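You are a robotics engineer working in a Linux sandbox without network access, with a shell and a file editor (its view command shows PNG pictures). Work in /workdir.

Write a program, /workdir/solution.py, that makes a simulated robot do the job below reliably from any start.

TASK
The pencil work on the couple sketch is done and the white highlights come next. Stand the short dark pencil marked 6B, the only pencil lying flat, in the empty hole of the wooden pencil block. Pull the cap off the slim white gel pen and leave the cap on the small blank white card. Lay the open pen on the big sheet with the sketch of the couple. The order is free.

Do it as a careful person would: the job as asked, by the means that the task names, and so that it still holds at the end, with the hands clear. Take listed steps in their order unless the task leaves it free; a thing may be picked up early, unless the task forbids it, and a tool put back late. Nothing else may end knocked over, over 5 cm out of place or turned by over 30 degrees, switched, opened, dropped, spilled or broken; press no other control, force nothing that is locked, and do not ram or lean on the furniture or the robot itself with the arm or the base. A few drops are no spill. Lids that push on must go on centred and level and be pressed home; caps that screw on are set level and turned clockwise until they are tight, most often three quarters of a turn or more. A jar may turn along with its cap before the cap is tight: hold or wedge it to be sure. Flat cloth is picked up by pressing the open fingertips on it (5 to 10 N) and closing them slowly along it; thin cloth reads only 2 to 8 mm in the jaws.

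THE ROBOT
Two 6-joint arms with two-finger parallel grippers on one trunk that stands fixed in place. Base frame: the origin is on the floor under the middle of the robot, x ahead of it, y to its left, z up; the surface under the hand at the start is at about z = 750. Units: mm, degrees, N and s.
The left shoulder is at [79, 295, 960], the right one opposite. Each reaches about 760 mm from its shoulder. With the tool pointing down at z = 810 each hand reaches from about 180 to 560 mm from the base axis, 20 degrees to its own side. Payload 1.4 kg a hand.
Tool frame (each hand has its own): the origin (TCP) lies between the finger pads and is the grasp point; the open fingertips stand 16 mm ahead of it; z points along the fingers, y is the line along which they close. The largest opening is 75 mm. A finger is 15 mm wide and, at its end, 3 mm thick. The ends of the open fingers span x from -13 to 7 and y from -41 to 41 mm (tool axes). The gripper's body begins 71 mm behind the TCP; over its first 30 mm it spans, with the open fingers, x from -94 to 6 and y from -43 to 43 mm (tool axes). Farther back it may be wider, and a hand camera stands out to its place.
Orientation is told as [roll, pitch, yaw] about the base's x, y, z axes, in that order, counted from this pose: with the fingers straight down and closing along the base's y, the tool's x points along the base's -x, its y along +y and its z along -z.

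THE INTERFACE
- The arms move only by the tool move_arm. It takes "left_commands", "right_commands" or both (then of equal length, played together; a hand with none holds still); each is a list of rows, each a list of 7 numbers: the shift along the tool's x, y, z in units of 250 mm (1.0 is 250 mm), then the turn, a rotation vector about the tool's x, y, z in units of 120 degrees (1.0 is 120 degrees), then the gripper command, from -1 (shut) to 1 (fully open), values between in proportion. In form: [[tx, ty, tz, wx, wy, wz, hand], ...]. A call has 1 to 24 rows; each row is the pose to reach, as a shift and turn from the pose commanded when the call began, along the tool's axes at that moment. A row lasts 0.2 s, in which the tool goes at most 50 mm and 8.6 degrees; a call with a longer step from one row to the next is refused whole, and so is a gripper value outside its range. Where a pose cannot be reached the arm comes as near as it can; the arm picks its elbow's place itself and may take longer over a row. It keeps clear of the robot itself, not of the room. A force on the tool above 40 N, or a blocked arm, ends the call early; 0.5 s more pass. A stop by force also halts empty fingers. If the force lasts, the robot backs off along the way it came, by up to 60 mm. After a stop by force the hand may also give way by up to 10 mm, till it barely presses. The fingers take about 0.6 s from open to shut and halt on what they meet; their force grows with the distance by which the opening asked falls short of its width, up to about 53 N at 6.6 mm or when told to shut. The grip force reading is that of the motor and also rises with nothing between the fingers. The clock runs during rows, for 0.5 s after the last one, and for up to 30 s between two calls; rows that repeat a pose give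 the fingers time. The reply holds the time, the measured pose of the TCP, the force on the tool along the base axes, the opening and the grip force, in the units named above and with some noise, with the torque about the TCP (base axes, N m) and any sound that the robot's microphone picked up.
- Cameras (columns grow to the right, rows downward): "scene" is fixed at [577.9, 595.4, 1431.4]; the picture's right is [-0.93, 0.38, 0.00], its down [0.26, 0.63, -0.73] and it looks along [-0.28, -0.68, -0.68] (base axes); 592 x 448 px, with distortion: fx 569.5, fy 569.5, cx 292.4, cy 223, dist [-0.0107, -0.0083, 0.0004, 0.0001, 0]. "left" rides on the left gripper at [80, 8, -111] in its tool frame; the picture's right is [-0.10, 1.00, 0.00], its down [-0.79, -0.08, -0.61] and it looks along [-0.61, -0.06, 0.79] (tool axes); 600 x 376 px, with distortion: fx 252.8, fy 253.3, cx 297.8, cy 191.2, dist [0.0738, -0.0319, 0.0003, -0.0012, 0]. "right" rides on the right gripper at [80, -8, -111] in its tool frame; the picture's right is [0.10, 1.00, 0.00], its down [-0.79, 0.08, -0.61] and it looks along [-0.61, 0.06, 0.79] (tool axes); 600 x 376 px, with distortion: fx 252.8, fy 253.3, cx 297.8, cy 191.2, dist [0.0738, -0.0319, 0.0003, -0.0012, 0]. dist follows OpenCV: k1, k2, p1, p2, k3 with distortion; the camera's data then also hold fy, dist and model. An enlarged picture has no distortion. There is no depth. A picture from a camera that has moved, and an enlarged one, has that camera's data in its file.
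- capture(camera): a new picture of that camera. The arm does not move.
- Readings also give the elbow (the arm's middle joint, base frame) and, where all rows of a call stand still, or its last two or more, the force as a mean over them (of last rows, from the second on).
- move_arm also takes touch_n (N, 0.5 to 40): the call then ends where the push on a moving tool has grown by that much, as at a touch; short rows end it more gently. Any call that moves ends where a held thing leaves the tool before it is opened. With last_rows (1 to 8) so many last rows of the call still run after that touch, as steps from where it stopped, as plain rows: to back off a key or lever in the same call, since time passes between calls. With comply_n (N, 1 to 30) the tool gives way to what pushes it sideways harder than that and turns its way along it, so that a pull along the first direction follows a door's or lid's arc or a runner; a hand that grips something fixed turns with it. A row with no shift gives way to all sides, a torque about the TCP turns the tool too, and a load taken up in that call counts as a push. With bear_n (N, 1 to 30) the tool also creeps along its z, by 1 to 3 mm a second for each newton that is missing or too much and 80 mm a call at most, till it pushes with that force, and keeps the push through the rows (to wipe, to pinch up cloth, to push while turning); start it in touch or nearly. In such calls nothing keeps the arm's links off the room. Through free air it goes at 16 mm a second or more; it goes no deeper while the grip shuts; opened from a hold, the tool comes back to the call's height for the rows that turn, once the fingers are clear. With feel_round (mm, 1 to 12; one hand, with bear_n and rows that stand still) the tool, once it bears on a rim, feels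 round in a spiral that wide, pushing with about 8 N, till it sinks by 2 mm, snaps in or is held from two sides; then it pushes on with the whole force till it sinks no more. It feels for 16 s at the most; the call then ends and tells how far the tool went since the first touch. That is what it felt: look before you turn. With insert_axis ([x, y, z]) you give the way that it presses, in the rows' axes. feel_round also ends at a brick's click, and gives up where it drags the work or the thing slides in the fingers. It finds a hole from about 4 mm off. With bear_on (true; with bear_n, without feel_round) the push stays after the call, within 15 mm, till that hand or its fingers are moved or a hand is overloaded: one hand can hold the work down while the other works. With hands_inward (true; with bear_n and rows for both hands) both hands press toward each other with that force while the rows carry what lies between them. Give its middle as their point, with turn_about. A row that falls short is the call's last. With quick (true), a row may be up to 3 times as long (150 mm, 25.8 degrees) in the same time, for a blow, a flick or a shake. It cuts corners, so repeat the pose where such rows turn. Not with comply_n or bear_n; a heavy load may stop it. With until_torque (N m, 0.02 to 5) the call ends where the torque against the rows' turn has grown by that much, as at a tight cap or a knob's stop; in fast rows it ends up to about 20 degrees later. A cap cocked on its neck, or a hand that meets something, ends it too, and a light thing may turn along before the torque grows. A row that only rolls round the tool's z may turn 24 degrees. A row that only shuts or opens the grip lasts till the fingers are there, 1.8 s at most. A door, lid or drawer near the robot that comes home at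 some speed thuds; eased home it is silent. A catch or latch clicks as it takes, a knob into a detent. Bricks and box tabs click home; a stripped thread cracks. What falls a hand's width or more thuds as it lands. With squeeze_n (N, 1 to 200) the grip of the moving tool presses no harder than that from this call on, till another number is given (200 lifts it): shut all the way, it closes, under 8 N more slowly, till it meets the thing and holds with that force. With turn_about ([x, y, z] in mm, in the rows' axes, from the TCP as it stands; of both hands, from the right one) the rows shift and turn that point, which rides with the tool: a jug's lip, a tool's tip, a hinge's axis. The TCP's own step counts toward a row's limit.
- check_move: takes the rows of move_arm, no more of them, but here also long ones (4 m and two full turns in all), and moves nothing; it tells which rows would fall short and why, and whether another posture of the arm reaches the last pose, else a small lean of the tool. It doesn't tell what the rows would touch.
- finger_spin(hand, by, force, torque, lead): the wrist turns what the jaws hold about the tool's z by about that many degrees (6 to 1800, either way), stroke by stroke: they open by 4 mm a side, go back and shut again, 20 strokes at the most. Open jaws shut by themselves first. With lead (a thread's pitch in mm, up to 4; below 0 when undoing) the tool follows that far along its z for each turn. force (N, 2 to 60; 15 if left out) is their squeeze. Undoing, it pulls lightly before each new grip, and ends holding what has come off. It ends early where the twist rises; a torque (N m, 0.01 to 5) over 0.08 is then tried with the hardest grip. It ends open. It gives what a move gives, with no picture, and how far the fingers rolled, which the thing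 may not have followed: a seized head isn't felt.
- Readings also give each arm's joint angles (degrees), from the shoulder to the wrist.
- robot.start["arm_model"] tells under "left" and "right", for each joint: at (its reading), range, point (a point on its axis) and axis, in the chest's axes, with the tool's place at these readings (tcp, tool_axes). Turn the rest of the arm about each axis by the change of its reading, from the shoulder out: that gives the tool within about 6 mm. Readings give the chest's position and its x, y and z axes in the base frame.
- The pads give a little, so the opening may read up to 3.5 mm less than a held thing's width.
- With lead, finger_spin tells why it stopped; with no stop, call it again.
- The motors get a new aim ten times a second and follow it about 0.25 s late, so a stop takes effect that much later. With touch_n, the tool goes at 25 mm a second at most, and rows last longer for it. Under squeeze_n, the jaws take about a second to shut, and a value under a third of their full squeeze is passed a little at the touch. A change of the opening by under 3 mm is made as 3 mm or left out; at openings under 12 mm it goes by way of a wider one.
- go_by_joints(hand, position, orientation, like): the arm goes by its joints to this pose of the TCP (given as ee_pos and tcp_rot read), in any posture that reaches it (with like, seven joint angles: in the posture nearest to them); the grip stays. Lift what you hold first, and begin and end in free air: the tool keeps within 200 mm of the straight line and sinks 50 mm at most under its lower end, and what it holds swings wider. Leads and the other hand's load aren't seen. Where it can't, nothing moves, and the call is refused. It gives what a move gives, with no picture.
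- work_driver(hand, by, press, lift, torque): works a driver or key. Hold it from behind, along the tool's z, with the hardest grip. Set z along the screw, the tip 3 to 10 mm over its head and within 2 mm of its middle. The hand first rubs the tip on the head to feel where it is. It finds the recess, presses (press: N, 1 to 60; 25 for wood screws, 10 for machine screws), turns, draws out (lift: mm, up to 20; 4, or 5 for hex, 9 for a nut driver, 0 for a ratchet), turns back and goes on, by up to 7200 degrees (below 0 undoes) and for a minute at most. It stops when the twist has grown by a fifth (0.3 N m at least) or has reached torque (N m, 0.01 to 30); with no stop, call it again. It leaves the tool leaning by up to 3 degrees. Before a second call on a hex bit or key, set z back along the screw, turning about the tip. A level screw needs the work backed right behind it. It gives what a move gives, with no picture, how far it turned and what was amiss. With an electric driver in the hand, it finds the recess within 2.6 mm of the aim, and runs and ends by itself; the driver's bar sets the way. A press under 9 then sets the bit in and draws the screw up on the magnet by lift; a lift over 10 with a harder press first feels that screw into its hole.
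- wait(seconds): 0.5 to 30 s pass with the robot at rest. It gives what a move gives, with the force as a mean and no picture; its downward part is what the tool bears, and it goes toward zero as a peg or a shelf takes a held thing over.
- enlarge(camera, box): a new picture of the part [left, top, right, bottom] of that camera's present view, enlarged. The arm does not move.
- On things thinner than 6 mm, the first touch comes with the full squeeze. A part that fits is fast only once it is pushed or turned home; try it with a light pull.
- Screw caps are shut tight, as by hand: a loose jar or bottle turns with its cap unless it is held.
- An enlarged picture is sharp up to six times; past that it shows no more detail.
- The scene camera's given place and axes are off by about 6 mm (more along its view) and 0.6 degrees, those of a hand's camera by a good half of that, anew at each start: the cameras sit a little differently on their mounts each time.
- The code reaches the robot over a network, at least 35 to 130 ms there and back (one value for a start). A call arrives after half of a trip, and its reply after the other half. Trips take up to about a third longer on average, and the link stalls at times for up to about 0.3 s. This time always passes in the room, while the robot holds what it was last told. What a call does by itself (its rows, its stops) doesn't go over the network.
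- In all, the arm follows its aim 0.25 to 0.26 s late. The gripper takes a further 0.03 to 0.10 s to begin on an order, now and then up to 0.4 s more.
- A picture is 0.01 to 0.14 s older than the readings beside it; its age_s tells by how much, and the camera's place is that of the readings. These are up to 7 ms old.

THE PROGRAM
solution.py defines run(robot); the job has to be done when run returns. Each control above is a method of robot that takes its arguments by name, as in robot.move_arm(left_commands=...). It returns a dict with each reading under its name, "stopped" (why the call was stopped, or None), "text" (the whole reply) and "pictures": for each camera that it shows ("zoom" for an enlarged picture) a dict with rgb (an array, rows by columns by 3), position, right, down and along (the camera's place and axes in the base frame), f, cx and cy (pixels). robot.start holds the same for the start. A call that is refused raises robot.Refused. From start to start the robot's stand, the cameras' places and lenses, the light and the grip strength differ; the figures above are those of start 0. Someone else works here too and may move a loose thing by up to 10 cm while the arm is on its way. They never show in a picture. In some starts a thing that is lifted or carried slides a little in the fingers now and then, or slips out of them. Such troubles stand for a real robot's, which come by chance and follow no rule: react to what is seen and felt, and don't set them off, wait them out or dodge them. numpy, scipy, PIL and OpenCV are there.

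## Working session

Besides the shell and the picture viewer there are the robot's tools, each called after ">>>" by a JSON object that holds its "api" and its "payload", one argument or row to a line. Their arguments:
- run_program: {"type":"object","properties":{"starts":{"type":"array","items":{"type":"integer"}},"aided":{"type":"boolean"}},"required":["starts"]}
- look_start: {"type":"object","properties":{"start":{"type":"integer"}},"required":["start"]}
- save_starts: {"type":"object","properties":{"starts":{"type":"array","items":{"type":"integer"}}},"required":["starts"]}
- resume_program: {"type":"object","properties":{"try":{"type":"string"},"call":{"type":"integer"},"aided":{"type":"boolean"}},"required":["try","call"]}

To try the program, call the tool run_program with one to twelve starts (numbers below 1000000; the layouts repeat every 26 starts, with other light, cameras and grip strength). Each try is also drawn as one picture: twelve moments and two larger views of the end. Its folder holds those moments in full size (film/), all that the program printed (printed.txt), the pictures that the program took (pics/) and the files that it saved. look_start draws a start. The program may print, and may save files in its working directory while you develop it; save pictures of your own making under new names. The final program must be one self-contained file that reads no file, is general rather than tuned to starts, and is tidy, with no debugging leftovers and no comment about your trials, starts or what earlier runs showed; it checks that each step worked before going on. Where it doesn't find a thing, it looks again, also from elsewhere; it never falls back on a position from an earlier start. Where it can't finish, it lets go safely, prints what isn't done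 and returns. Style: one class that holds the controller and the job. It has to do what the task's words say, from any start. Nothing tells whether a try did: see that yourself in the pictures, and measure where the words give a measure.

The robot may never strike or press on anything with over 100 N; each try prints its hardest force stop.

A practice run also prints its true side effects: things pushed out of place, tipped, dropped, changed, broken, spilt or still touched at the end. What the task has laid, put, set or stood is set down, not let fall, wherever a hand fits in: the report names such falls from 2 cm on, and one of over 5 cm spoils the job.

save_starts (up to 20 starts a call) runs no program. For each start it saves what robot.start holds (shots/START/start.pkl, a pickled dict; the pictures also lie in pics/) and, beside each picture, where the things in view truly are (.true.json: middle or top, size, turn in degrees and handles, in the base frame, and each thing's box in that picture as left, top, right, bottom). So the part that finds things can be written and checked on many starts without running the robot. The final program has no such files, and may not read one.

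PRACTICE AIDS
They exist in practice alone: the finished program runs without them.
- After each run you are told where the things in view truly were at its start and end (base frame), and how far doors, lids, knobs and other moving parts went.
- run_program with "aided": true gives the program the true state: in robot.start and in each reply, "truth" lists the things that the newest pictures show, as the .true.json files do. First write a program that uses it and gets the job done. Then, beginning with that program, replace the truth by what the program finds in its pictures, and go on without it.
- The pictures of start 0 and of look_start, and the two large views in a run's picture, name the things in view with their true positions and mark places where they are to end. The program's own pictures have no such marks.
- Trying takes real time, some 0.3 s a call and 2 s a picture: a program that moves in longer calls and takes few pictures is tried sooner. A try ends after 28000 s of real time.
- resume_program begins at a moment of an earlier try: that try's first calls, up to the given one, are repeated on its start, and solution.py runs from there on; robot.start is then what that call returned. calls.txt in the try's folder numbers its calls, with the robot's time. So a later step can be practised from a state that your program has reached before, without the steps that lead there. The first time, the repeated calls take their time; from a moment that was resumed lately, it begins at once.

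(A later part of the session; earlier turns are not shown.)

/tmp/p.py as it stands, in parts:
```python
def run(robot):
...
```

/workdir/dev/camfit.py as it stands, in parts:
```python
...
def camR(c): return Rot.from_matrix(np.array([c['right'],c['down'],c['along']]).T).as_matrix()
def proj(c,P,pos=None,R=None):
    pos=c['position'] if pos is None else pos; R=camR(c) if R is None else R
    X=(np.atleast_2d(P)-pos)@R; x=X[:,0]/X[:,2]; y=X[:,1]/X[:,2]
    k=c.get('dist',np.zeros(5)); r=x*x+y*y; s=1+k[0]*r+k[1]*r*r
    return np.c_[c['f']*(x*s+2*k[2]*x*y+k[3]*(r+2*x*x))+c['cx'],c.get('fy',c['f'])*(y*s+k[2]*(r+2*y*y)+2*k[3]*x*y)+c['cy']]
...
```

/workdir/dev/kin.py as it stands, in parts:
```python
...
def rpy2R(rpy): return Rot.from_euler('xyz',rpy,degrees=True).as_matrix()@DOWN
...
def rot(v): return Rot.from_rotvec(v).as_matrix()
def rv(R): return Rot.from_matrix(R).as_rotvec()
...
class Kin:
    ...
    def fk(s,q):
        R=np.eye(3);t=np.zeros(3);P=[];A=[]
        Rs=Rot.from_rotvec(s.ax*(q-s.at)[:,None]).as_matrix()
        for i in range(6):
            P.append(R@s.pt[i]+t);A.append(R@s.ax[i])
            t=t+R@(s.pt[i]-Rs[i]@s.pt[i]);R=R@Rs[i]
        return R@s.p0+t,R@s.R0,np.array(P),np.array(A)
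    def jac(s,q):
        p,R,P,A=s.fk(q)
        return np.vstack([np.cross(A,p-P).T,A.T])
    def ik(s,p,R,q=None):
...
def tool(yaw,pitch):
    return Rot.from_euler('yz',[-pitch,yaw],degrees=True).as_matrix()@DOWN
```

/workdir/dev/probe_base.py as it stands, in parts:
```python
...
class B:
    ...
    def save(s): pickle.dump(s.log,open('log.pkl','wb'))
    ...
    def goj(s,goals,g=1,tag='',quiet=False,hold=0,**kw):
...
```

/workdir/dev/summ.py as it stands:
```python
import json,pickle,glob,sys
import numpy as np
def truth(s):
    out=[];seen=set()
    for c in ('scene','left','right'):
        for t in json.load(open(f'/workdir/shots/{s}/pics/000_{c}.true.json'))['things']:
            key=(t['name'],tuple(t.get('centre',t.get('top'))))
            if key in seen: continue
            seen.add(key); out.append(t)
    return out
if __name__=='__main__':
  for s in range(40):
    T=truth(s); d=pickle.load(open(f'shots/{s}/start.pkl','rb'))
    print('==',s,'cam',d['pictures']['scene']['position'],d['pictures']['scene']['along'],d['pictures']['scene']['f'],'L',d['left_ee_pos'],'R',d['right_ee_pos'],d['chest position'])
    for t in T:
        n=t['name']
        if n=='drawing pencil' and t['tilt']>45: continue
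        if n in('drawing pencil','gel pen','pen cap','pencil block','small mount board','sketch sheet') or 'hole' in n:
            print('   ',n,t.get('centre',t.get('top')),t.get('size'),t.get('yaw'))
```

```bash
cd /workdir; head -3 runs/004_start0/printed.txt | cut -c1-700; grep -h EXTRA runs/004*/printed.txt | sort | uniq -c | head -5; grep -A1 '^s\[' runs/004_start16/printed.txt | paste - - | sed 's/ l q \[[^]]*\]//; s/F \[[^]]*\]//' | cut -c1-150
```

```text
left hand would fall short: row 2 (row 2: joint 4 at its end (1 is at the shoulder); short by 351.0 mm and 0.0 degrees; no clear posture reaches the last pose from here)
 r q [43.6 16.3 79.2 84.2 90.3 43.5] dq [-0.   0.  -0.1  0.  -0.  -0. ] err [ 0.1  0.1 -0. ] F [0.3, 0.8, 0.5] 
 r q [-40. -10. 110.  60.  90.   0.] dq [ 0.1  0.4 -0.3  0.4  0.2  0.1] err [ 0.   0.2 -0.9] F [1.2, -0.9, 1.3] 
s[1, 0, 0] dq [ 0.  -0.7 -0.   1.1 -0.2 -0.6] err [-1.4  0.6  3.2]  	   -> [423.6  20.6 873.2]
s[1, 0, 0] dq [-0.  -0.8  0.1  1.  -0.1 -0.5] err [-1.4  0.5  3.6]  	   -> [424.6  20.5 873.6]
s[1, 0, 0] dq [ 0.1 -0.7  0.1  0.8 -0.1 -0.5] err [-1.3  0.4  2.9]  	   -> [425.7  20.4 872.9]
s[1, 0, 0] dq [ 0.2 -0.8  0.1  0.7  0.  -0.4] err [-1.5 -0.6  3.9]  	   -> [426.5  19.4 873.9]
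s[1, 0, 0] dq [ 0.2 -0.6  0.1  0.5  0.1 -0.4] err [-2.1 -1.   3.1]  	   -> [426.9  19.  873.1]
s[-1, 0, 0] dq [ 0.1 -0.5 -0.1  0.7  0.  -0.4] err [-0.5 -0.4  2.9]  	   -> [427.5  19.6 872.9]
s[-1, 0, 0] dq [ 0.2 -0.4 -0.4  0.8 -0.1 -0.5] err [-0.4 -1.3  3.5]  	   -> [426.6  18.7 873.5]
s[-1, 0, 0] dq [-0.  -0.2 -0.5  1.  -0.1 -0.5] err [ 1.  -0.8  3.1]  	   -> [427.   19.2 873.1]
s[-1, 0, 0] dq [ 0.  -0.1 -0.6  1.  -0.2 -0.6] err [ 0.7 -0.8  1.9]  	   -> [425.7  19.2 871.9]
s[-1, 0, 0] dq [-0.1  0.  -0.7  1.2 -0.3 -0.6] err [ 1.3 -0.2  1.3]  	   -> [425.3  19.8 871.3]
s[-1, 0, 0] dq [-0.1  0.1 -0.6  1.  -0.2 -0.7] err [ 1. -0.  0.]  	   -> [424.  20. 870.]
s[0, 1, 0] dq [-0.   0.2 -0.5  1.  -0.2 -0.6] err [ 0.4 -0.2 -1.2]  	   -> [423.4  20.8 868.8]
s[0, 1, 0] dq [-0.   0.3 -0.5  1.  -0.1 -0.6] err [ 0.5 -0.7 -1.5]  	   -> [423.5  21.3 868.5]
s[0, 1, 0] dq [ 0.1  0.3 -0.4  1.  -0.  -0.5] err [-0.7 -0.4 -3.2]  	   -> [422.3  22.6 866.8]
s[0, 1, 0] dq [ 0.1  0.5 -0.6  1.   0.1 -0.4] err [-0.3 -0.7 -3.4]  	   -> [422.7  23.3 866.6]
s[0, 1, 0] dq [ 0.1  0.5 -0.4  0.9  0.2 -0.3] err [-0.8 -0.5 -4.3]  	   -> [422.2  24.5 865.7]
s[0, -1, 0] dq [ 0.1  0.4 -0.3  0.9  0.1 -0.4] err [-1.2  0.2 -4.7]  	   -> [421.8  24.2 865.3]
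s[0, -1, 0] dq [ 0.1  0.3 -0.1  0.9 -0.  -0.5] err [-1.9  0.3 -4.7]  	   -> [421.1  23.3 865.3]
s[0, -1, 0] dq [ 0.1  0.2  0.1  0.9 -0.1 -0.6] err [-2.4  0.8 -4.8]  	   -> [420.6  22.8 865.2]
s[0, -1, 0] dq [-0.   0.1  0.2  0.9 -0.1 -0.6] err [-2.5  1.8 -4.9]  	   -> [420.5  22.8 865.1]
s[0, -1, 0] dq [-0.   0.1  0.3  0.9 -0.2 -0.6] err [-2.6  2.5 -4.9]  	   -> [420.4  22.5 865.1]
s[0, -1, 0] dq [-0.2 -0.1  0.3  0.9 -0.2 -0.7] err [-1.8  2.6 -3.7]  	   -> [421.2  21.6 866.3]
s[0, 0, 1] dq [-0.1  0.1  0.3  0.7 -0.1 -0.6] err [-2.2  2.1 -4.7]  	   -> [420.8  21.1 866.3]
s[0, 0, 1] dq [-0.1  0.2  0.3  0.5 -0.2 -0.6] err [-2.2  2.1 -5.5]  	   -> [420.8  21.1 866.5]
s[0, 0, 1] dq [-0.1  0.4  0.3  0.3 -0.1 -0.6] err [-2.3  1.7 -6.5]  	   -> [420.7  20.7 866.5]
s[0, 0, 1] dq [-0.1  0.5  0.4  0.2 -0.1 -0.6] err [-2.3  1.7 -7.5]  	   -> [420.7  20.7 866.5]
s[0, 0, 1] dq [-0.1  0.7  0.3 -0.  -0.1 -0.6] err [-2.1  1.6 -7.7]  	   -> [420.9  20.6 867.3]
s[0, 0, 1] dq [-0.1  0.7  0.4 -0.  -0.1 -0.6] err [-2.3  1.8 -8.6]  	   -> [420.7  20.8 867.4]
s[0, 0, -1] dq [-0.1  0.6  0.2  0.2 -0.1 -0.6] err [-1.7  1.5 -6.9]  	   -> [421.3  20.5 868.1]
s[0, 0, -1] dq [-0.1  0.4  0.2  0.4 -0.1 -0.6] err [-1.6  1.5 -5.8]  	   -> [421.4  20.5 868.2]
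s[0, 0, -1] dq [-0.1  0.4  0.1  0.5 -0.1 -0.6] err [-1.6  1.4 -4.9]  	   -> [421.4  20.4 868.1]
s[0, 0, -1] dq [-0.1  0.2  0.1  0.6 -0.1 -0.6] err [-1.6  1.4 -3.9]  	   -> [421.4  20.4 868.1]
s[0, 0, -1] dq [-0.1  0.1  0.1  0.8 -0.1 -0.6] err [-1.6  1.3 -3. ]  	   -> [421.4  20.3 868. ]
s[0, 0, -1] dq [-0.1 -0.1  0.   1.  -0.1 -0.6] err [-1.3  1.6 -1.9]  	   -> [421.7  20.6 868.1]
s[0, 0, -1] dq [-0.1 -0.2 -0.   1.2 -0.1 -0.6] err [-1.1  1.5 -1. ]  	   -> [421.9  20.5 868. ]
s[0, 0, -1] dq [ 0.  -0.4 -0.   1.2 -0.1 -0.6] err [-1.6  0.9  0.3]  	   -> [421.4  19.9 868.3]
```

```bash
cd /workdir; cat > dev/edgefit.py <<'E'
from camfit import *
from scipy.ndimage import map_coordinates
def model(off):
    """edges: (a,b,inward point, kind)"""
    E=[]
    card=np.array([[337.5,306,751.5],[442.5,306,751.5],[442.5,454,751.5],[337.5,454,751.5]])+off
    sheet=np.array([[476.3,212.3,750.2],[476.7,2.3,750.2],[773.7,2.8,750.2],[773.3,212.8,750.2]])+off
    for Q in(card,sheet):
        for i in range(4): E.append((Q[i],Q[(i+1)%4],Q.mean(0),'w'))
    return E
def block_edges(off,pos):
    c=np.array([410,-100,775.])+off; h=np.array([90,25,25.]); E=[]
    for ax in range(3):
        a,b=[i for i in range(3) if i!=ax]
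        for sa in(-1,1):
            for sb in(-1,1):
                va=sa*(pos[a]-c[a])>h[a]; vb=sb*(pos[b]-c[b])>h[b]
                if va!=vb:
                    m=c.copy(); m[a]+=sa*(h[a]-.8); m[b]+=sb*(h[b]-.8); d=np.zeros(3); d[ax]=h[ax]
                    E.append((m-d,m+d,c,'b'))
    return E
def fitcam(c,tcp,off,x0=None,dbg=None):
    img=cv2.GaussianBlur(c['rgb'].astype(np.float32),(0,0),.7); g=img[...,0]; H,W=g.shape
    R0=camR(c); x=np.zeros(6) if x0 is None else x0.copy()
    def cam(x):
        D=rot(np.radians(x[3:])); return tcp+x[:3]+D@(c['position']-tcp),D@R0
    for rng in(30,16,8,4,3):
        pos,R=cam(x); P=[];N=[];U=[]
        for a,b,m,kind in model(off)+block_edges(off,pos):
            X=a+(b-a)*np.linspace(.06,.94,int(np.linalg.norm(b-a)/6))[:,None]
            Z=(X-pos)@R; X=X[(Z[:,2]>30)&(np.hypot(Z[:,0],Z[:,1])<1.45*Z[:,2])]
            if not len(X): continue
            u=proj(c,X,pos,R); t=proj(c,X+(b-a)*.01,pos,R)-u; n=np.c_[-t[:,1],t[:,0]]; n/=np.linalg.norm(n,axis=1)[:,None]
            n*=-np.sign(np.sum(n*(proj(c,X+(m-X)*.02,pos,R)-u),1))[:,None]
            s=np.arange(-rng-2,rng+2.01,.5); S=u[:,None]+n[:,None]*s[None,:,None]
            v=map_coordinates(g,[S[...,1],S[...,0]],order=1,mode='nearest')
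            d=v[:,:-4]-v[:,4:]; k=np.clip(d.argmax(1),1,d.shape[1]-2); i=np.arange(len(k))
            a_,b_,c_=d[i,k-1],d[i,k],d[i,k+1]; sub=np.clip(.5*(a_-c_)/np.minimum(a_-2*b_+c_,-1e-3),-1,1)
            e=u+n*(s[k+2]+.5*sub)[:,None]
            ok=(b_>25)&(e[:,0]>3)&(e[:,0]<W-4)&(e[:,1]>3)&(e[:,1]<H-4)&~((e[:,1]>148)&(abs(e[:,0]-297)<16+(e[:,1]-148)*.9)&(abs(e[:,0]-305)<150))
            P+=list(X[ok]);N+=list(n[ok]);U+=list(e[ok])
        P,N,U=map(np.array,(P,N,U))
        if len(P)<25: return None
        def res(x): return np.r_[np.sum((proj(c,P,*cam(x))-U)*N,1),x[:3]/60,x[3:]/30]
        s=least_squares(res,x,loss='cauchy',f_scale=max(rng/8,.4)); x=s.x
    cov=np.linalg.inv(s.jac.T@s.jac)*.5**2
    inl=abs(s.fun[:-6])<1
    return x,np.sqrt(np.diag(cov)),np.sqrt(np.mean(s.fun[:-6][inl]**2)),inl.mean(),(P[inl],N[inl],U[inl])
if __name__=='__main__':
    out={}
    for run,off in(('004_start0',[0,0,0]),('004_start16',[0,-100,0]),('004_start19',[-50,-50,0])):
        L=pickle.load(open(f'/workdir/runs/{run}/log.pkl','rb')); last=None
        for e in L:
            if e[0]=='go': last=e
            if e[0]!='cap': continue
            _,tag,h,box,r,rd=e; c=r['pictures'][h]
            f=fitcam(c,np.array(rd[h+'_ee_pos']),np.array(off,float))
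            if f is None: continue
            cc={k:v for k,v in c.items() if k!='rgb'}
            out.setdefault((run,h),[]).append((f,cc,rd,last[3],last[4]))
            if run[-2:]=='16' and h=='left': print(h[0],np.array(rd[h+'_joint angles'])[J],f[0],f[1][:3],'%.2f %.2f'%f[2:4])
    pickle.dump(out,open('/tmp/fits.pkl','wb'))
E
cd dev; python3 edgefit.py
```

```text
l [16.3 52.8 50.7 80.6 87.9 26.4] [-1.9  3.1  5.3 -0.9  2.6  7.6] [0.2 0.3 0.1] 0.34 0.98
l [ 11.8  26.  101.2  35.7  56.1 -60. ] [ -2.2 -23.1  20.5   4.3   8.9   3.8] [1.  0.7 1.2] 0.46 0.45
l [ 36.8  32.3  74.3  62.3 100.2  44.2] [-4.6  8.2 -1.4 -1.8  2.8  6.7] [0.3 0.4 0.1] 0.32 0.98
l [  3.6  16.  101.5  47.2  65.1 -56.5] [-8.5  8.8 -3.6 -3.2  5.4  5.5] [0.4 0.3 0.8] 0.21 0.94
l [ 18.5  14.8  97.6  53.5  65.4 -57.2] [-8.3 15.  -2.  -1.1  6.1  6. ] [0.3 0.3 0.6] 0.16 0.94
l [ 7.7 52.3 59.5 79.6 85.5 18.7] [-0.7 -0.1  7.6 -0.6  2.6  7.5] [0.2 0.3 0.2] 0.37 0.99
l [ 10.2  -0.7 108.9  67.9  92.9  32.5] [-2.7 -1.9  3.8 -2.3  2.2  7.3] [0.2 0.6 0.5] 0.26 1.00
l [ 49.7  18.2  95.6  46.9 112.1  46.5] [-5.3  9.8 -6.8 -2.3  3.   5.6] [0.4 0.5 0.2] 0.30 0.98
l [ 47.8  10.  108.9  40.7 121.8  54.1] [-4.5  7.  -8.5 -3.2  2.1  4.7] [0.2 0.4 0.2] 0.27 0.99
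l [ 32.2   4.3 103.9  59.2  88.   -8.2] [-10.9  11.6  -3.3  -1.5   3.7   6.4] [0.5 0.5 0.7] 0.26 0.99
l [ 34.7 -19.  124.6  52.7 114.2  45.5] [-5.4  3.5 -6.7 -3.7  1.9  5.3] [0.3 0.5 0.4] 0.26 0.99
l [ 27.1  23.7  84.2  49.7  70.9 -39.6] [-9.8 15.1 -3.6 -1.   6.   5.5] [0.2 0.3 0.5] 0.15 0.95
l [38.6 22.  91.2 45.7 86.6 -8. ] [  0.6 -10.3 -30.3  -2.6   2.4   3. ] [0.6 1.4 0.8] 0.46 0.53
l [ 45.4  23.2 100.4  43.  105.4  50.2] [-4.3 10.3 -3.4 -1.8  2.8  6.3] [0.2 0.3 0.1] 0.25 0.96
l [ 34.5  16.8 104.7  54.3  92.2  27.7] [-6.6  7.2  1.4 -0.7  3.   7. ] [0.2 0.3 0.2] 0.20 0.98
l [ 28.   29.8  88.4  38.1  71.9 -35.7] [-9.8 16.1 -3.5 -1.   6.1  5.4] [0.2 0.1 0.4] 0.16 0.95
l [  4.9  12.6 102.8  55.7  90.1   1.6] [-7.4 -0.2  1.1 -3.1  2.5  6.8] [0.2 0.3 0.3] 0.31 0.95
l [ 23.   -1.8 112.7  41.1  62.1 -40.9] [-8.6 15.  -6.1 -1.5  6.8  5.1] [0.3 0.3 0.6] 0.18 0.94
l [  6.4  -3.6 123.   51.3  92.1  14.2] [-5.6 -1.8  1.3 -3.1  2.2  6.7] [0.3 0.6 0.6] 0.30 0.99
l [ 40.6   1.9 123.2  43.1 125.   70.9] [-1.1  5.5 -6.  -3.4  0.7  5.4] [0.2 0.3 0.3] 0.20 1.00
l [ 37.9  19.3 112.5  35.1 101.4  40.4] [-6.5  7.5 -2.5 -1.9  2.6  6.3] [0.2 0.3 0.2] 0.26 0.99
l [42.  26.3 73.7 81.8 88.  47.1] [-1.2  7.8  3.6  0.5  2.8  7.4] [0.7 0.7 0.4] 0.26 0.98
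l [ 31.3  17.7 107.   54.6  91.5  53.1] [-2.6  3.9  2.8 -0.6  2.8  7.1] [0.1 0.6 0.2] 0.20 1.00
l [ 21.3  16.4 102.7  44.5  71.3 -45.8] [ -0.3 -51.9  33.5  10.1   9.    5.5] [1.3 1.6 1.9] 0.43 0.54
l [33.  36.1 74.8 52.4 88.2 -5.3] [-8.6 13.  -2.  -1.2  4.3  6.5] [0.2 0.4 0.5] 0.17 0.99
l [-1.6 25.1 84.1 80.8 83.4 34.2] [ 4.4  0.4  6.9 -1.9  2.8  7.2] [0.3 0.8 0.5] 0.16 1.00
```

```bash
cd /workdir/dev; cat > errfit.py <<'E'
from camfit import *
F=pickle.load(open('/tmp/fits.pkl','rb'))
d=pickle.load(open('/workdir/shots/0/start.pkl','rb'))
K={s:Kin(d,s) for s in('left','right')}
def grav(k,q):
    p,R,P,A=k.fk(q)
    ms=[(1.5,(P[1]+P[2])/2,1),(1.0,(P[2]+P[3])/2,2),(.45,(P[3]+P[4])/2,3),(.4,P[5],4),(.7,P[5]*.6+p*.4,5)]
    return np.array([sum(m*9.81e-3*np.cross(A[j],c-P[j])[2]*-1 for m,c,l in ms if l>=j) for j in range(6)])
for (run,h),L in F.items():
    k=K[h]; D=[]
    for f,c,rd,pc,Rc in L:
        if f[3]<.85 or f[2]>.4: continue
        p=np.array(rd[h+'_ee_pos']); R=rpy2R(rd[h+'_tcp_rot']); q=k.ik(p,R,np.radians(np.array(rd[h+'_joint angles'])[J]))[0]
        qc=k.ik(pc,Rc,q)[0]
        D.append((f,c,p,R,q,R.T@(c['position']-p),R.T@camR(c),grav(k,q),qc-q))
    def res(x,mode,full=False):
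        r=[];pe=[]
        for f,c,p,R,q,cp,cR,g,dq in D:
            qq=q+np.radians(x[:6])
            if mode>=2: qq=qq+np.radians(x[12:18])*g
            if mode>=4: qq=qq+np.radians(x[21:27])*np.tanh(dq/.003)
            pt,Rt,_,_=k.fk(qq)
            if mode>=3: pt=pt+x[18:21]
            pos=pt+Rt@(cp+x[6:9]); Rc=Rt@rot(np.radians(x[9:12]))@cR
            P,N,U=f[4]
            r.append(np.sum((proj(c,P,pos,Rc)-U)*N,1)/np.sqrt(len(P))*3)
            pe.append(np.r_[pos-Rc@cR.T@cp-p-f[0][:3],np.degrees(rv(Rc@camR(c).T))-f[0][3:]])
        if full: return np.array(pe),np.sqrt(np.mean([np.sum(a**2)/9 for a in r]))
        return np.r_[np.concatenate(r),x[:6]/3,x[6:9]/2,x[9:12]/.3,x[12:18]/.5,x[18:21]/10,x[21:]/1]
    for mode in(1,2,3,4):
        s=least_squares(res,np.zeros(27),args=(mode,)); pe,px=res(s.x,mode,True)
        print(run[4:],h[0],len(D),mode,'px %.1f'%px,'rms',np.sqrt(np.mean(pe**2,0)),'q',s.x[:6],'cam',s.x[6:12],*([s.x[12:18]]*(mode>1)),*([s.x[18:21]]*(mode>2)),*([s.x[21:]]*(mode>3)))
E
python3 errfit.py
```

```text
start0 l 26 1 px 2.0 rms [3.8 2.4 4.1 0.7 0.5 0.3] q [ 0.4 -1.6  1.3 -3.1 -1.  -0.8] cam [ 8.6  2.8 -3.7  0.1 -0.7 -0.1]
start0 l 26 2 px 1.0 rms [1.7 2.7 2.4 0.4 0.4 0.3] q [-0.1 -4.7  3.6 -3.8 -1.4 -1.3] cam [ 3.2  1.4 -3.   0.   0.1 -0. ] [-0.   0.2 -0.1  0.5  0.8  0. ]
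start0 l 26 3 px 0.8 rms [1.3 1.9 1.5 0.3 0.3 0.2] q [-0.3 -3.1  2.9 -4.6 -1.5 -1.3] cam [ 3.1  0.3 -0.  -0.1  0.1 -0. ] [ 0.   0.1 -0.   0.6  1.3 -0. ] [-4.7  1.2  8. ]
start0 l 26 4 px 0.7 rms [1.1 1.6 1.2 0.3 0.2 0.2] q [-0.4 -2.4  2.2 -4.5 -1.5 -1.4] cam [ 2.5  0.5 -1.3 -0.   0.  -0. ] [ 0.   0.1 -0.   0.5  1.   0. ] [-7.2  0.8  6.6] [-0.1 -0.  -0.  -0.  -0.1  0. ]
start0 r 26 1 px 1.0 rms [1.8 2.  2.6 0.4 0.3 0.2] q [-0.4  1.7 -0.6  0.8  0.7 -2.4] cam [-6.8 -2.8 -1.4 -0.1 -0.2  0.1]
start0 r 26 2 px 1.0 rms [1.7 2.  2.3 0.4 0.3 0.2] q [-0.5  2.  -2.6  1.3  0.6 -2.5] cam [-5.9 -2.4  0.1 -0.  -0.5  0.1] [ 0.  -0.   0.3 -0.1  0.6 -0. ]
start0 r 26 3 px 0.7 rms [1.8 1.5 1.8 0.4 0.3 0.2] q [ 0.3 -0.7  1.8  0.8  0.5 -1.8] cam [-3.1 -0.7  2.2  0.3 -0.4  0. ] [ 0.   0.1 -0.1  0.2  0.6 -0. ] [11.6  1.3 -0.6]
start0 r 26 4 px 0.6 rms [1.6 1.4 1.9 0.3 0.3 0.2] q [ 0.3 -0.8  1.3  1.2  0.6 -1.8] cam [-2.9 -1.6  1.8  0.2 -0.4  0.1] [ 0.   0.1 -0.1  0.1  0.4 -0. ] [11.5  2.1 -2.2] [-0.1 -0.1 -0.  -0.  -0.   0.1]
start16 l 23 1 px 2.4 rms [2.8 3.4 2.6 0.4 0.3 0.4] q [-2.3  1.2  0.8  0.8 -1.9  5.3] cam [  2.2  -2.3 -11.1   0.6  -0.1   0.1]
start16 l 23 2 px 2.1 rms [2.3 3.2 2.6 0.4 0.3 0.5] q [-1.9  0.7 -0.4  2.1 -1.8  5.6] cam [ 3.8 -0.4 -2.9  0.4 -0.1  0. ] [-0.   0.  -0.1  1.5  1.1 -0. ]
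start16 l 23 3 px 1.0 rms [1.1 1.9 1.3 0.4 0.2 0.2] q [-0.3 -2.2  1.8  1.3 -2.2  6.8] cam [ 7.5 -0.7 -0.5  0.1 -0.1 -0. ] [-0.   0.1  0.1  0.6  1.1 -0. ] [17.5  9.6  1.1]
start16 l 23 4 px 0.9 rms [1.2 1.9 1.1 0.4 0.2 0.2] q [-0.4 -1.8  1.7  1.3 -2.2  6.7] cam [ 7.9 -0.4 -0.6  0.1 -0.1 -0. ] [-0.   0.1  0.   0.7  0.9 -0. ] [16.9  9.8  1.8] [-0.1 -0.1 -0.  -0.  -0.   0.1]
start16 r 25 1 px 0.9 rms [1.  1.7 1.5 0.4 0.2 0.2] q [ 0.1  0.4  0.3 -1.4  0.4  0.8] cam [ 3.   4.2 -7.1  0.7 -0.3 -0.2]
start16 r 25 2 px 0.8 rms [1.2 2.2 1.3 0.4 0.2 0.2] q [ 0.3 -0.9  2.4 -1.8  0.6  0.9] cam [ 1.6  3.5 -5.6  0.6 -0.1 -0.2] [-0.   0.1 -0.3  0.7  0.5  0. ]
start16 r 25 3 px 0.8 rms [1.1 2.3 1.3 0.4 0.2 0.2] q [ 0.4 -1.8  3.2 -2.1  0.7  0.9] cam [ 3.   2.  -4.   0.5 -0.1 -0.1] [ 0.   0.1 -0.3  0.7  0.6  0. ] [1.9 3.4 2.2]
start16 r 25 4 px 0.6 rms [0.8 2.5 1.4 0.4 0.2 0.2] q [ 0.4 -1.4  2.2 -1.9  0.7  0.9] cam [ 3.1  1.7 -3.5  0.4 -0.1 -0.1] [ 0.   0.1 -0.2  0.6  0.4  0. ] [1.5 2.3 2.2] [-0.1 -0.  -0.  -0.  -0.1 -0.1]
start19 l 26 1 px 0.9 rms [0.6 1.4 0.8 0.3 0.2 0.1] q [-0.1 -0.1  0.6 -0.4  0.3 -0. ] cam [-1.8 -0.6 -2.2  0.1 -0.1  0. ]
start19 l 26 2 px 0.8 rms [0.6 0.9 0.8 0.2 0.1 0.1] q [-0.  -0.7  0.3  0.   0.3  0. ] cam [-1.6 -0.5  1.   0.  -0.1  0. ] [-0.   0.  -0.   0.5  0.8  0. ]
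start19 l 26 3 px 0.7 rms [0.8 1.2 1.2 0.3 0.2 0.1] q [ 0.2 -1.6  1.3 -0.4  0.3  0.2] cam [-1.   0.1  0.3  0.  -0.  -0. ] [0.  0.1 0.  0.4 0.6 0. ] [ 4.4 -0.3  0.4]
start19 l 26 4 px 0.6 rms [0.6 1.  0.9 0.2 0.1 0.1] q [ 0.1 -1.3  1.1 -0.3  0.3  0.1] cam [-1.3  0.3 -0.  -0.  -0.  -0. ] [-0.   0.1 -0.   0.5  0.4  0. ] [ 2.9 -0.5 -0.3] [-0.1 -0.1 -0.   0.  -0.1  0. ]
start19 r 25 1 px 1.0 rms [1.9 1.5 1.9 0.5 0.3 0.2] q [-0.4  0.7 -0.2 -0.6 -1.   3.6] cam [ 1.2 -0.5  1.4  0.  -0.6  0. ]
start19 r 25 2 px 0.9 rms [1.3 1.4 1.7 0.3 0.2 0.2] q [-0.2 -0.9  1.1 -1.1 -0.7  3.8] cam [-1.4 -0.8  2.3 -0.1 -0.2  0.1] [ 0.   0.1 -0.   0.1  0.1  0. ]
start19 r 25 3 px 0.9 rms [1.2 1.6 1.6 0.4 0.2 0.2] q [-0.2 -0.6  0.7 -0.9 -0.7  3.8] cam [-2.1 -0.3  1.5 -0.1 -0.2  0.1] [ 0.   0.1 -0.   0.1  0.   0. ] [-0.4 -1.6 -1.4]
start19 r 25 4 px 0.8 rms [1.  1.6 1.5 0.3 0.2 0.2] q [-0.2 -0.1  0.2 -1.  -0.8  3.7] cam [-3.1 -0.3  1.4 -0.1 -0.2  0.1] [-0.   0.1  0.   0.   0.2  0. ] [-2.5 -2.7 -0.6] [-0.1 -0.  -0.  -0.  -0.1 -0.1]
```

```bash
cd /workdir/dev; cat > errfit2.py <<'E'
from camfit import *
F=pickle.load(open('/tmp/fits.pkl','rb'))
d=pickle.load(open('/workdir/shots/0/start.pkl','rb'))
K={s:Kin(d,s) for s in('left','right')}
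def grav(k,q):
    p,R,P,A=k.fk(q)
    ms=[(1.5,(P[1]+P[2])/2,1),(1.0,(P[2]+P[3])/2,2),(.45,(P[3]+P[4])/2,3),(.4,P[5],4),(.7,P[5]+R[:,2]*50+R[:,0]*8,5)]
    return np.array([sum(m*9.81e-3*np.cross(A[j],c-P[j])[2]*-1 for m,c,l in ms if l>=j) for j in range(6)])
SIG=dict(q=[3]*6,cp=[3]*3,cr=[.3]*3,base=[12]*3,sag=[.5]*6,lash=[1]*6,tilt=[.5]*3,fr=[.3]*6,tr=[3]*3,link=[2]*4)
for (run,h),L in F.items():
    k=K[h]; D=[]
    for f,c,rd,pc,Rc in L:
        if f[3]<.85 or f[2]>.4: continue
        p=np.array(rd[h+'_ee_pos']); R=rpy2R(rd[h+'_tcp_rot']); q=k.ik(p,R,np.radians(np.array(rd[h+'_joint angles'])[J]))[0]
        qc=k.ik(pc,Rc,q)[0]
        D.append((f,c,p,R,q,R.T@(c['position']-p),R.T@camR(c),grav(k,q),qc-q))
    for keys in(['q','cp','cr','base','sag','lash','fr'],['q','cp','cr','tr','sag','lash','fr'],['q','cp','cr','base','sag','lash','fr','tilt','tr','link']):
        sig=np.concatenate([SIG[a] for a in keys])
        def un(x):
            o={a:np.zeros(len(v)) for a,v in SIG.items()}; i=0
            for a in keys: o[a]=x[i:i+len(SIG[a])]; i+=len(SIG[a])
            return o
        def res(x,full=False):
            o=un(x); r=[];pe=[]
            for f,c,p,R,q,cp,cR,g,dq in D:
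                qq=q+np.radians(o['q']+o['sag']*g+o['lash']*np.tanh(g/.05)*[0,0,0,0,1,1]+o['fr']*np.tanh(dq/.003))
                pt,Rt,P,_=k.fk(qq)
                for i in range(4): v=P[i+2]-P[i+1]; pt=pt+o['link'][i]*v/np.linalg.norm(v)
                T=rot(np.radians(o['tilt']*[1,1,0])); pt=P[0]+T@(pt-P[0])+o['base']; Rt=T@Rt@rot(np.radians(o['tr']))
                pos=pt+Rt@(cp+o['cp']); Rc=Rt@rot(np.radians(o['cr']))@cR
                P,N,U=f[4]
                r.append(np.sum((proj(c,P,pos,Rc)-U)*N,1)/np.sqrt(len(P))*4)
                pe.append(np.r_[pos-Rc@cR.T@cp-p-f[0][:3],np.degrees(rv(Rc@camR(c).T))-f[0][3:]])
            if full: return np.array(pe),np.sqrt(np.mean([np.sum(a**2)/16 for a in r]))
            return np.r_[np.concatenate(r),x/sig]
        s=least_squares(res,np.zeros(len(sig))); pe,px=res(s.x,True); o=un(s.x)
        print(run[9:],h[0],'px %.2f'%px,np.sqrt(np.mean(pe**2,0))[:3],' '.join(a+str(o[a]).replace('  ',' ') for a in keys if a not in('fr','cr')).replace('-0. ','0 ').replace('0. ','0 '))
E
python3 errfit2.py
```

```text
0 l px 0.66 [1.1 1.6 1.2] q[-0.4 -2.4 2.2 -4.5 -1.5 -1.4] cp[ 2.5 0.5 -0.9] base[-7.1 0.9 7. ] sag[0  0.1 0  0.5 1.2 0 ] lash[ 0 0  0  0 0  0.3]
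0 l px 0.97 [1.8 2.7 2.4] q[-0.1 -4.5 3.5 -3.8 -1.4 -1.2] cp[ 3.4 1.6 -3.5] tr[0 0 0.] sag[0  0.2 -0.1 0.4 0.7 0 ] lash[0 0  0 0 0  0.5]
0 l px 0.39 [0.3 0.6 0.5] q[-0.4 0.4 1. -4.5 -1.5 -1.1] cp[ 1.  1.2 -4.6] base[-11.6  0.2  2.6] sag[ 0  0 -0.1 0.5 0.6 0 ] lash[0 0 0 0 0 0.] tilt[ 0.1 -1.1 0 ] tr[0.1 0.4 0.1] link[-1.4 -1.2 -1.8 -0.1]
0 r px 0.57 [1.6 1.4 1.9] q[ 0.3 -0.9 1.6 1.2 0.6 -1.8] cp[-2.9 -1.8 2.8] base[11.5 2.2 -1.6] sag[ 0  0.1 -0.1 0.2 0.6 0 ] lash[0  0 0 0 0 -0.4]
0 r px 0.81 [1.6 2.  2.6] q[-0.4 2.2 -3.2 1.5 0.6 -2.4] cp[-6.5 -3. -0.3] tr[-0.1 -0.3 -0.1] sag[0 0  0.3 -0.2 0.6 0 ] lash[0  0 0  0  0 -0.2]
0 r px 0.41 [1.5 1.3 1.9] q[ 0.3 -0.2 0.9 1.1 0.4 -1.8] cp[-4.2 -2.6 2.4] base[ 9.7 1.5 -1.3] sag[0  0.1 -0.1 0.2 0.3 0 ] lash[ 0  0  0 0  0.1 -0.1] tilt[-0.1 -0.7 0 ] tr[-0.1 -0.1 0.2] link[0.2 0.2 0.4 1.5]
16 l px 0.91 [1.2 2.  1.1] q[-0.3 -1.9 1.9 1.3 -2.2 6.7] cp[ 8.4 -0.6 1.1] base[17.3 10  3. ] sag[ 0  0.1 0  0.9 1.2 0 ] lash[0  0  0  0  0 -0.5]
16 l px 1.96 [1.9 2.9 2.5] q[-1.9 1.1 -0.4 1.6 -1.9 3.4] cp[ 3.3 -1.5 -4.9] tr[ 0.3 -0.1 -2.2] sag[0  0 0  1.4 1. 0 ] lash[ 0 0  0  0 -0.1 -0.2]
16 l px 0.53 [0.6 1.1 1. ] q[-0.6 0.9 0.6 1.3 -2.4 4.5] cp[ 5.7 -2.6 -4.1] base[11.2 9.2 -0.7] sag[0  0  0  0.4 0.8 0 ] lash[0  0 0 0  0 -0.1] tilt[ 0.2 -1.2 0 ] tr[ 0.2 0.2 -2.3] link[0  0.4 -1.5 1.1]
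16 r px 0.63 [0.7 2.4 1.3] q[ 0.4 -1.3 3.1 -1.9 0.7 0.9] cp[ 3.2 2.3 -4.4] base[2. 2. 1.] sag[ 0  0.1 -0.3 0.8 0.1 0 ] lash[ 0  0 0 0  0.1 0.3]
16 r px 0.66 [0.8 2.2 1.3] q[ 0.3 -0.6 2.1 -1.6 0.5 1.2] cp[ 1.9 2. -5.7] tr[ 0.6 -0.2 -0.4] sag[ 0  0.1 -0.3 0.6 0.1 0 ] lash[ 0 0 0  0  0.1 0.3]
16 r px 0.47 [0.9 2.2 1.5] q[ 0.2 -0.5 1.6 -1.7 0.5 0.7] cp[ 1.5 0.7 -2.4] base[-2.2 1.6 1.2] sag[ 0  0.1 -0.1 0.6 0  0 ] lash[0 0  0  0  0.1 0.2] tilt[-0.1 -1.  0 ] tr[0.2 0.2 0.2] link[-0.4 -0.4 1.2 -2. ]
19 l px 0.57 [0.7 1.  0.9] q[ 0.1 -1.3 1.2 -0.2 0.3 0.1] cp[-1.3 0.2 0.9] base[ 2.9 -0.6 0.3] sag[0  0.1 0  0.6 0.4 0 ] lash[0  0  0  0  0.1 0.5]
19 l px 0.64 [0.5 0.8 0.7] q[0 -0.7 0.5 0  0.3 0.1] cp[-1.9 -0.2 1.2] tr[-0.1 -0.1 0.1] sag[0  0 -0.1 0.7 0.5 0 ] lash[0  0  0  0  0.1 0.5]
19 l px 0.41 [0.4 0.7 0.7] q[ 0.1 0.3 0.3 -0.3 0.3 0.1] cp[-2.2 0.1 -0.8] base[ 0.2 -0.4 -1.5] sag[ 0  0 0  0.4 0.6 0 ] lash[ 0  0 0 0  0  0.4] tilt[ 0 -0.7 0 ] tr[ 0  0.2 -0.2] link[ 0.4 -0.1 -1.  1. ]
19 r px 0.79 [1.  1.6 1.5] q[-0.2 -0.1 0.3 -1. -0.7 3.7] cp[-3.4 -0.4 2.1] base[-2.7 -3. -0.1] sag[ 0  0.1 0  0.1 0.4 0 ] lash[ 0  0 0 0 0  0.3]
19 r px 0.83 [1.2 1.6 1.8] q[-0.1 -1.1 1.5 -1.2 -0.7 2. ] cp[-2.1 0.2 2.6] tr[-0.1 -0.2 1.8] sag[ 0  0.1 -0.1 0.1 0.3 0 ] lash[ 0 0  0  0  0  0.4]
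19 r px 0.56 [1.3 1.5 1.4] q[-0.3 0.2 0.3 -1.4 -0.8 1.9] cp[-3.8 -0.2 2.3] base[-4.7 -1.6 0.9] sag[ 0  0  0  0.1 0  0 ] lash[0  0  0 0  0.1 0.1] tilt[-0.2 -0.8 0 ] tr[-0.4 0.2 2.1] link[ 0.4 -0.2 0.6 0.7]
```

```bash
cd /workdir; cat > /tmp/p.py <<'E'
def run(robot):
    import sys; sys.stdout=open('out.txt','w')
    b=B(robot); h='left'
    b.goj({'right':np.radians([-40,-10,110,60,90,0])})
    q0=b.K[h].ik(np.array([424,20,880.]),tool(-80,70))[0]
    b.goj({h:b.K[h].ik(np.array([424,120,900.]),tool(-80,70))[0]},g=-.9); b.goj({h:q0},g=-.9)
    seq=list(np.arange(1,14)*.15)+[1.95]*2+list(1.95-np.arange(1,22)*.15)+[-1.2]*2+[-.3,-.3,.7,-.1,-.1,1.0,.2,.2,-.9,0,0]
    for a in seq: b.goj({h:q0+np.radians(a)},g=-.9,tag='a%.2f'%a)
    for a in [1.2,1.4,1.6,1.6,1.8,-.2,-.4,-.6,-.6]: b.goj({h:q0+np.radians(a)},g=-.9,tag='a%.2f'%a,hold=5)
    b.save(); sys.stdout.flush()
E
cat dev/kin.py dev/probe_base.py /tmp/p.py > solution.py
```

```text
(no output)
```

>>> {"api": "run_program", "payload": {
  "starts": [16],
  "aided": true
}}

```text
start 16: the program ran to its end; ended at 62 s after 61 calls; force stops 0; side effects: none; picture: runs/005_start16/film.png
truly, at the start (base frame, mm): drawing pencil middle [330.0, -50.0, 753.0], turned 0.0 degrees; hole 4 of the pencil block top [424.0, -200.0, 758.0], turned 0.0 degrees; gel pen middle [350.0, 100.0, 755.0], turned -90.0 degrees; sketch sheet middle [625.0, 8.0, 750.0], its own corners [[476.0, 113.0, 750.0], [477.0, -97.0, 750.0], [774.0, -97.0, 750.0], [773.0, 113.0, 750.0]], 100% lying open; drawing pencil middle [340.0, -200.0, 845.0], turned 11.0 degrees; drawing pencil middle [396.0, -200.0, 839.0], turned -12.0 degrees; drawing pencil middle [368.0, -200.0, 836.0], turned -7.0 degrees; drawing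 pencil middle [452.0, -200.0, 845.0], turned -1.0 degrees; drawing pencil middle [480.0, -200.0, 836.0], turned -1.0 degrees; pencil block middle [410.0, -200.0, 775.0], turned 0.0 degrees; pen cap middle [350.0, 43.0, 757.0], turned -90.0 degrees; block eraser middle [550.0, -275.0, 756.0], turned 10.0 degrees; battery eraser middle [584.0, -344.0, 759.0], turned -6.0 degrees; eraser button middle [604.0, -346.0, 769.0], slid to -0.0 (shut 0.0, open 2.0); small mount board middle [390.0, 280.0, 751.0], turned -90.0 degrees; kneaded eraser middle [665.0, -270.0, 756.0]
truly, at the end (base frame, mm): drawing pencil middle [330.0, -50.0, 753.0], turned 0.0 degrees; hole 4 of the pencil block top [424.0, -200.0, 758.0], turned 0.0 degrees; gel pen middle [350.0, 100.0, 755.0], turned -90.0 degrees; sketch sheet middle [625.0, 8.0, 750.0], its own corners [[476.0, 113.0, 750.0], [477.0, -97.0, 750.0], [774.0, -97.0, 750.0], [773.0, 113.0, 750.0]], 100% lying open; pen cap middle [350.0, 43.0, 757.0], turned -90.0 degrees; drawing pencil middle [452.0, -200.0, 845.0], turned -1.0 degrees; drawing pencil middle [396.0, -200.0, 839.0], turned -12.0 degrees; drawing pencil middle [480.0, -200.0, 836.0], turned -1.0 degrees; drawing pencil middle [368.0, -200.0, 836.0], turned -7.0 degrees; drawing pencil middle [340.0, -200.0, 845.0], turned 11.0 degrees; pencil block middle [410.0, -200.0, 775.0], turned 0.0 degrees; small mount board middle [390.0, 280.0, 751.0], turned -90.0 degrees; blending stump middle [661.0, 154.0, 755.0], turned 180.0 degrees; blending brush middle [645.0, 165.0, 754.0], turned -179.0 degrees; paper slip middle [672.0, -105.0, 750.0], its own corners [[700.0, -99.0, 750.0], [643.0, -100.0, 750.0], [643.0, -110.0, 750.0], [700.0, -110.0, 750.0]], 100%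 lying open; yellow artificial flower bunch middle [694.0, -130.0, 782.0], turned -90.0 degrees
truly, parts that move: eraser button slides from 0 (shut) to 2 (open) mm: -0 at the start, -0 to -0 on the way, -0 at the end
```

```bash
cd /workdir; cat > /tmp/a.py <<'E'
import sys,pickle,glob; sys.path.insert(0,'dev')
from kin import *
np.set_printoptions(precision=2,suppress=True,linewidth=170)
d=pickle.load(open('shots/16/start.pkl','rb'))
K={s:Kin(d,s) for s in('left','right')}
L=pickle.load(open(sorted(glob.glob('runs/*_start16'))[-1]+'/log.pkl','rb'))
q0=K['left'].ik(np.array([424,20,880.]),tool(-80,70))[0]
for e in L[2:]:
        _,tag,h,p,R,r=e
        qm2,_=K[h].ik(np.array(r[h+'_ee_pos']),rpy2R(r[h+'_tcp_rot']),q0)
        print(tag,' '.join('%.2f'%x for x in np.degrees(qm2-q0)))
E
python3 /tmp/a.py
```

```text
 -0.21 -1.08 -0.28 1.37 -0.44 -0.69
a0.15 -0.04 -0.71 -0.09 0.79 -0.20 -0.37
a0.30 0.05 -0.63 -0.03 1.33 -0.14 -0.17
a0.45 0.36 -0.38 0.21 1.07 0.41 0.15
a0.60 0.51 -0.18 0.42 0.70 0.57 0.29
a0.75 0.55 0.07 0.43 0.79 0.54 0.35
a0.90 0.74 0.39 0.56 0.96 0.41 0.33
a1.05 0.98 0.43 1.05 1.01 0.79 0.86
a1.20 0.98 0.52 1.16 0.95 0.79 0.91
a1.35 1.13 0.70 1.15 1.07 0.75 1.10
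a1.50 1.47 0.69 1.51 1.21 1.51 1.34
a1.65 1.42 1.11 1.41 1.58 1.35 1.27
a1.80 1.66 1.26 1.59 1.64 1.51 1.57
a1.95 1.82 1.53 1.66 1.76 1.41 1.66
a1.95 1.82 1.53 1.66 1.76 1.41 1.66
a1.95 1.82 1.55 1.66 1.74 1.41 1.66
a1.80 1.76 1.50 1.63 1.79 1.88 1.74
a1.65 1.86 1.42 1.69 1.81 1.90 1.71
a1.50 1.67 1.45 1.72 1.04 1.87 1.79
a1.35 1.50 1.45 1.66 1.18 1.43 1.47
a1.20 1.43 1.47 1.25 1.29 1.41 1.51
a1.05 1.30 1.32 1.27 1.17 1.57 1.51
a0.90 1.07 1.43 0.91 1.31 1.10 0.82
a0.75 1.03 1.33 0.78 1.29 1.21 0.91
a0.60 0.84 1.36 0.71 0.59 0.98 0.93
a0.45 0.56 1.32 0.59 0.97 0.66 0.11
a0.30 0.40 1.11 0.73 0.08 0.59 0.38
a0.15 0.28 1.04 0.16 0.58 0.43 -0.18
a0.00 0.18 0.82 0.23 -0.25 0.34 -0.00
a-0.15 0.01 0.53 0.17 0.15 0.29 -0.10
a-0.30 -0.06 0.44 -0.24 0.15 -0.19 -0.19
a-0.45 -0.19 0.31 -0.30 0.01 -0.24 -0.42
a-0.60 -0.24 0.07 -0.47 -0.23 -0.18 -0.42
a-0.75 -0.39 -0.16 -0.47 -0.22 -0.16 -0.46
a-0.90 -0.66 -0.10 -0.46 -0.73 -0.77 -0.43
a-1.05 -0.92 -0.29 -0.71 -0.53 -0.80 -0.79
a-1.20 -1.02 -0.63 -1.03 -0.66 -1.08 -1.28
a-1.20 -1.04 -0.64 -1.06 -0.63 -1.09 -1.35
a-1.20 -1.04 -0.64 -1.06 -0.63 -1.09 -1.35
a-0.30 -0.63 -0.58 -0.69 -0.49 -0.77 -0.64
a-0.30 -0.62 -0.59 -0.66 -0.50 -0.77 -0.63
a0.70 0.65 -0.11 0.46 0.66 0.46 0.50
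a-0.10 0.28 -0.16 0.38 0.12 0.46 0.15
a-0.10 0.28 -0.13 0.36 0.11 0.46 0.14
a1.00 0.76 0.36 0.74 0.49 0.76 0.69
a0.20 0.41 0.33 0.71 0.14 0.68 0.47
a0.20 0.42 0.32 0.70 0.15 0.69 0.48
a-0.90 -0.55 -0.15 -0.04 -0.96 -0.28 -0.46
a0.00 -0.16 -0.10 0.02 0.11 -0.04 -0.15
a0.00 -0.16 -0.09 -0.04 0.24 -0.12 -0.24
a1.20 1.13 0.35 0.90 0.93 0.82 0.69
a1.40 1.20 0.76 1.49 1.20 0.99 1.31
a1.60 1.34 1.01 1.56 1.46 1.00 1.34
a1.60 1.34 1.03 1.57 1.43 1.00 1.34
a1.80 1.50 1.11 1.60 2.42 1.23 1.44
a-0.20 -0.13 0.43 0.14 0.25 -0.10 -0.10
a-0.40 -0.20 0.17 -0.15 0.35 -0.01 -0.23
a-0.60 -0.43 0.03 -0.49 -0.72 -0.25 -0.46
a-0.60 -0.44 0.01 -0.49 -0.69 -0.26 -0.47
```

```bash
cd /workdir/dev; cat > colstat.py <<'E'
from edgefit import *
from summ import truth
rows=[];fits={}
for s in range(40):
    d=pickle.load(open(f'/workdir/shots/{s}/start.pkl','rb'))
    off=np.array([t for t in truth(s) if t['name']=='pencil block'][0]['centre'])-[410,-100,775]
    for h in('left','right'):
        c=d['pictures'][h]; tcp=np.array(d[h+'_ee_pos'])
        r=fit(c,json.load(open(f'/workdir/shots/{s}/pics/000_{h}.true.json'))['things'],tcp)
        f=fitcam(c,tcp,off,r[0] if r else None)
        if f is None or f[3]<.75: continue
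        x=f[0]; D=rot(np.radians(x[3:])); pos,R=tcp+x[:3]+D@(c['position']-tcp),D@camR(c)
        fits[s,h]=(pos,R)
        def col(P):
            u=np.round(proj(c,np.array(P,float)+off,pos,R)).astype(int); u=u[(u[:,0]>0)&(u[:,0]<599)&(u[:,1]>0)&(u[:,1]<375)]
            return np.median(c['rgb'][u[:,1],u[:,0]],0) if len(u) else np.full(3,np.nan)
        g=c['rgb'][305:345,220:400].reshape(-1,3).mean(0)
        hp=c['rgb'].astype(np.float32)-cv2.GaussianBlur(c['rgb'].astype(np.float32),(0,0),2)
        rows.append([g,col([[390+i,340+i,751] for i in range(-20,20,4)]),col([[x,-85,800] for x in range(330,420,10)]),col([[x,100,750] for x in range(300,420,5)]),col([[x,50,755] for x in range(345,370,2)]),col([[x,50,755] for x in(275,276,277,278)])])
        if s<9: print(s,h[0],*[r.astype(int) for r in np.nan_to_num(rows[-1])],'noise %.1f'%(1.5*np.median(abs(hp))),c['f'])
pickle.dump(fits,open('/workdir/dev/startfits.pkl','wb'))
A=np.log(np.array(rows)+6); print(len(A))
np.set_printoptions(precision=2)
for i,n in enumerate('grip card wood table navy yellow'.split()):
    rb=A[:,i,0]-A[:,i,2]; rel=rb-(A[:,0,0]-A[:,0,2])
    print(n,'R',np.nanpercentile(np.exp(A[:,i,0])-6,[0,50,100]),'rb',np.nanpercentile(rb,[0,10,50,90,100]),'rel',np.nanpercentile(rel,[0,10,50,90,100]))
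E
python3 colstat.py
```

```text
0 l [74 73 79] [245 244 247] [225 189 145] [54 45 37] [40 44 70] [213 165  69] noise 2.3 252.8
0 r [55 54 55] [245 248 247] [220 191 158] [63 54 46] [32 35 58] [189 145  47] noise 1.7 252.8
1 l [44 48 54] [205 229 243] [189 179 145] [27 24 18] [19 22 45] [0 0 0] noise 2.8 252.8
1 r [56 55 57] [245 248 249] [220 190 148] [45 36 27] [32 33 54] [181 136  43] noise 2.0 252.8
2 l [88 89 95] [241 244 244] [235 210 166] [61 52 43] [42 45 71] [216 173  70] noise 2.0 252.8
2 r [71 68 72] [255 255 255] [254 236 190] [65 54 44] [34 37 64] [218 165  52] noise 1.5 252.8
3 l [78 77 80] [255 254 255] [232 197 148] [63 51 40] [46 47 72] [226 176  72] noise 2.8 252.8
3 r [83 81 85] [255 255 255] [247 216 179] [76 65 55] [28 27 50] [176 129  36] noise 2.5 252.8
4 l [47 43 44] [251 242 242] [0 0 0] [36 26 19] [22 23 45] [0 0 0] noise 1.0 252.8
4 r [58 56 58] [247 245 244] [229 192 148] [33 23 17] [27 29 49] [178 129  36] noise 1.6 252.8
5 l [55 54 55] [245 253 254] [235 206 159] [41 31 24] [30 31 56] [206 161  57] noise 1.1 252.8
5 r [65 62 63] [252 251 246] [235 198 150] [54 43 32] [38 40 61] [208 157  57] noise 1.2 252.8
6 l [61 60 61] [248 248 244] [221 187 139] [70 60 49] [48 49 68] [217 171  70] noise 1.7 252.8
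6 r [62 59 60] [254 255 254] [241 211 172] [72 61 51] [60 61 83] [229 181  75] noise 1.0 252.8
7 l [63 63 68] [255 255 255] [228 196 148] [38 30 25] [28 31 55] [0 0 0] noise 1.6 252.8
7 r [60 57 60] [251 245 245] [229 192 155] [51 40 33] [25 25 43] [164 118  34] noise 1.5 252.8
8 l [61 60 62] [255 255 255] [255 222 171] [65 55 45] [43 47 76] [246 194  75] noise 1.3 252.8
8 r [64 62 64] [0 0 0] [231 204 166] [41 33 26] [34 34 56] [196 154  63] noise 2.1 252.8
80
grip R [ 44.26  64.71 102.57] rb [-0.18 -0.07  0.    0.06  0.14] rel [0. 0. 0. 0. 0.]
card R [205.5 252.5 255. ] rb [-0.16 -0.03  0.    0.03  0.07] rel [-0.07 -0.04  0.    0.05  0.08]
wood R [166.  231.5 255. ] rb [0.19 0.3  0.39 0.47 0.53] rel [0.16 0.31 0.39 0.46 0.51]
table R [ 21.   51.  101.5] rb [0.17 0.3  0.4  0.54 0.59] rel [0.22 0.32 0.41 0.51 0.61]
navy R [14. 35. 72.] rb [-0.77 -0.61 -0.46 -0.33 -0.29] rel [-0.76 -0.61 -0.46 -0.33 -0.29]
yellow R [135.5 205.5 255. ] rb [0.87 1.01 1.19 1.49 1.73] rel [0.87 1.01 1.19 1.49 1.75]
```

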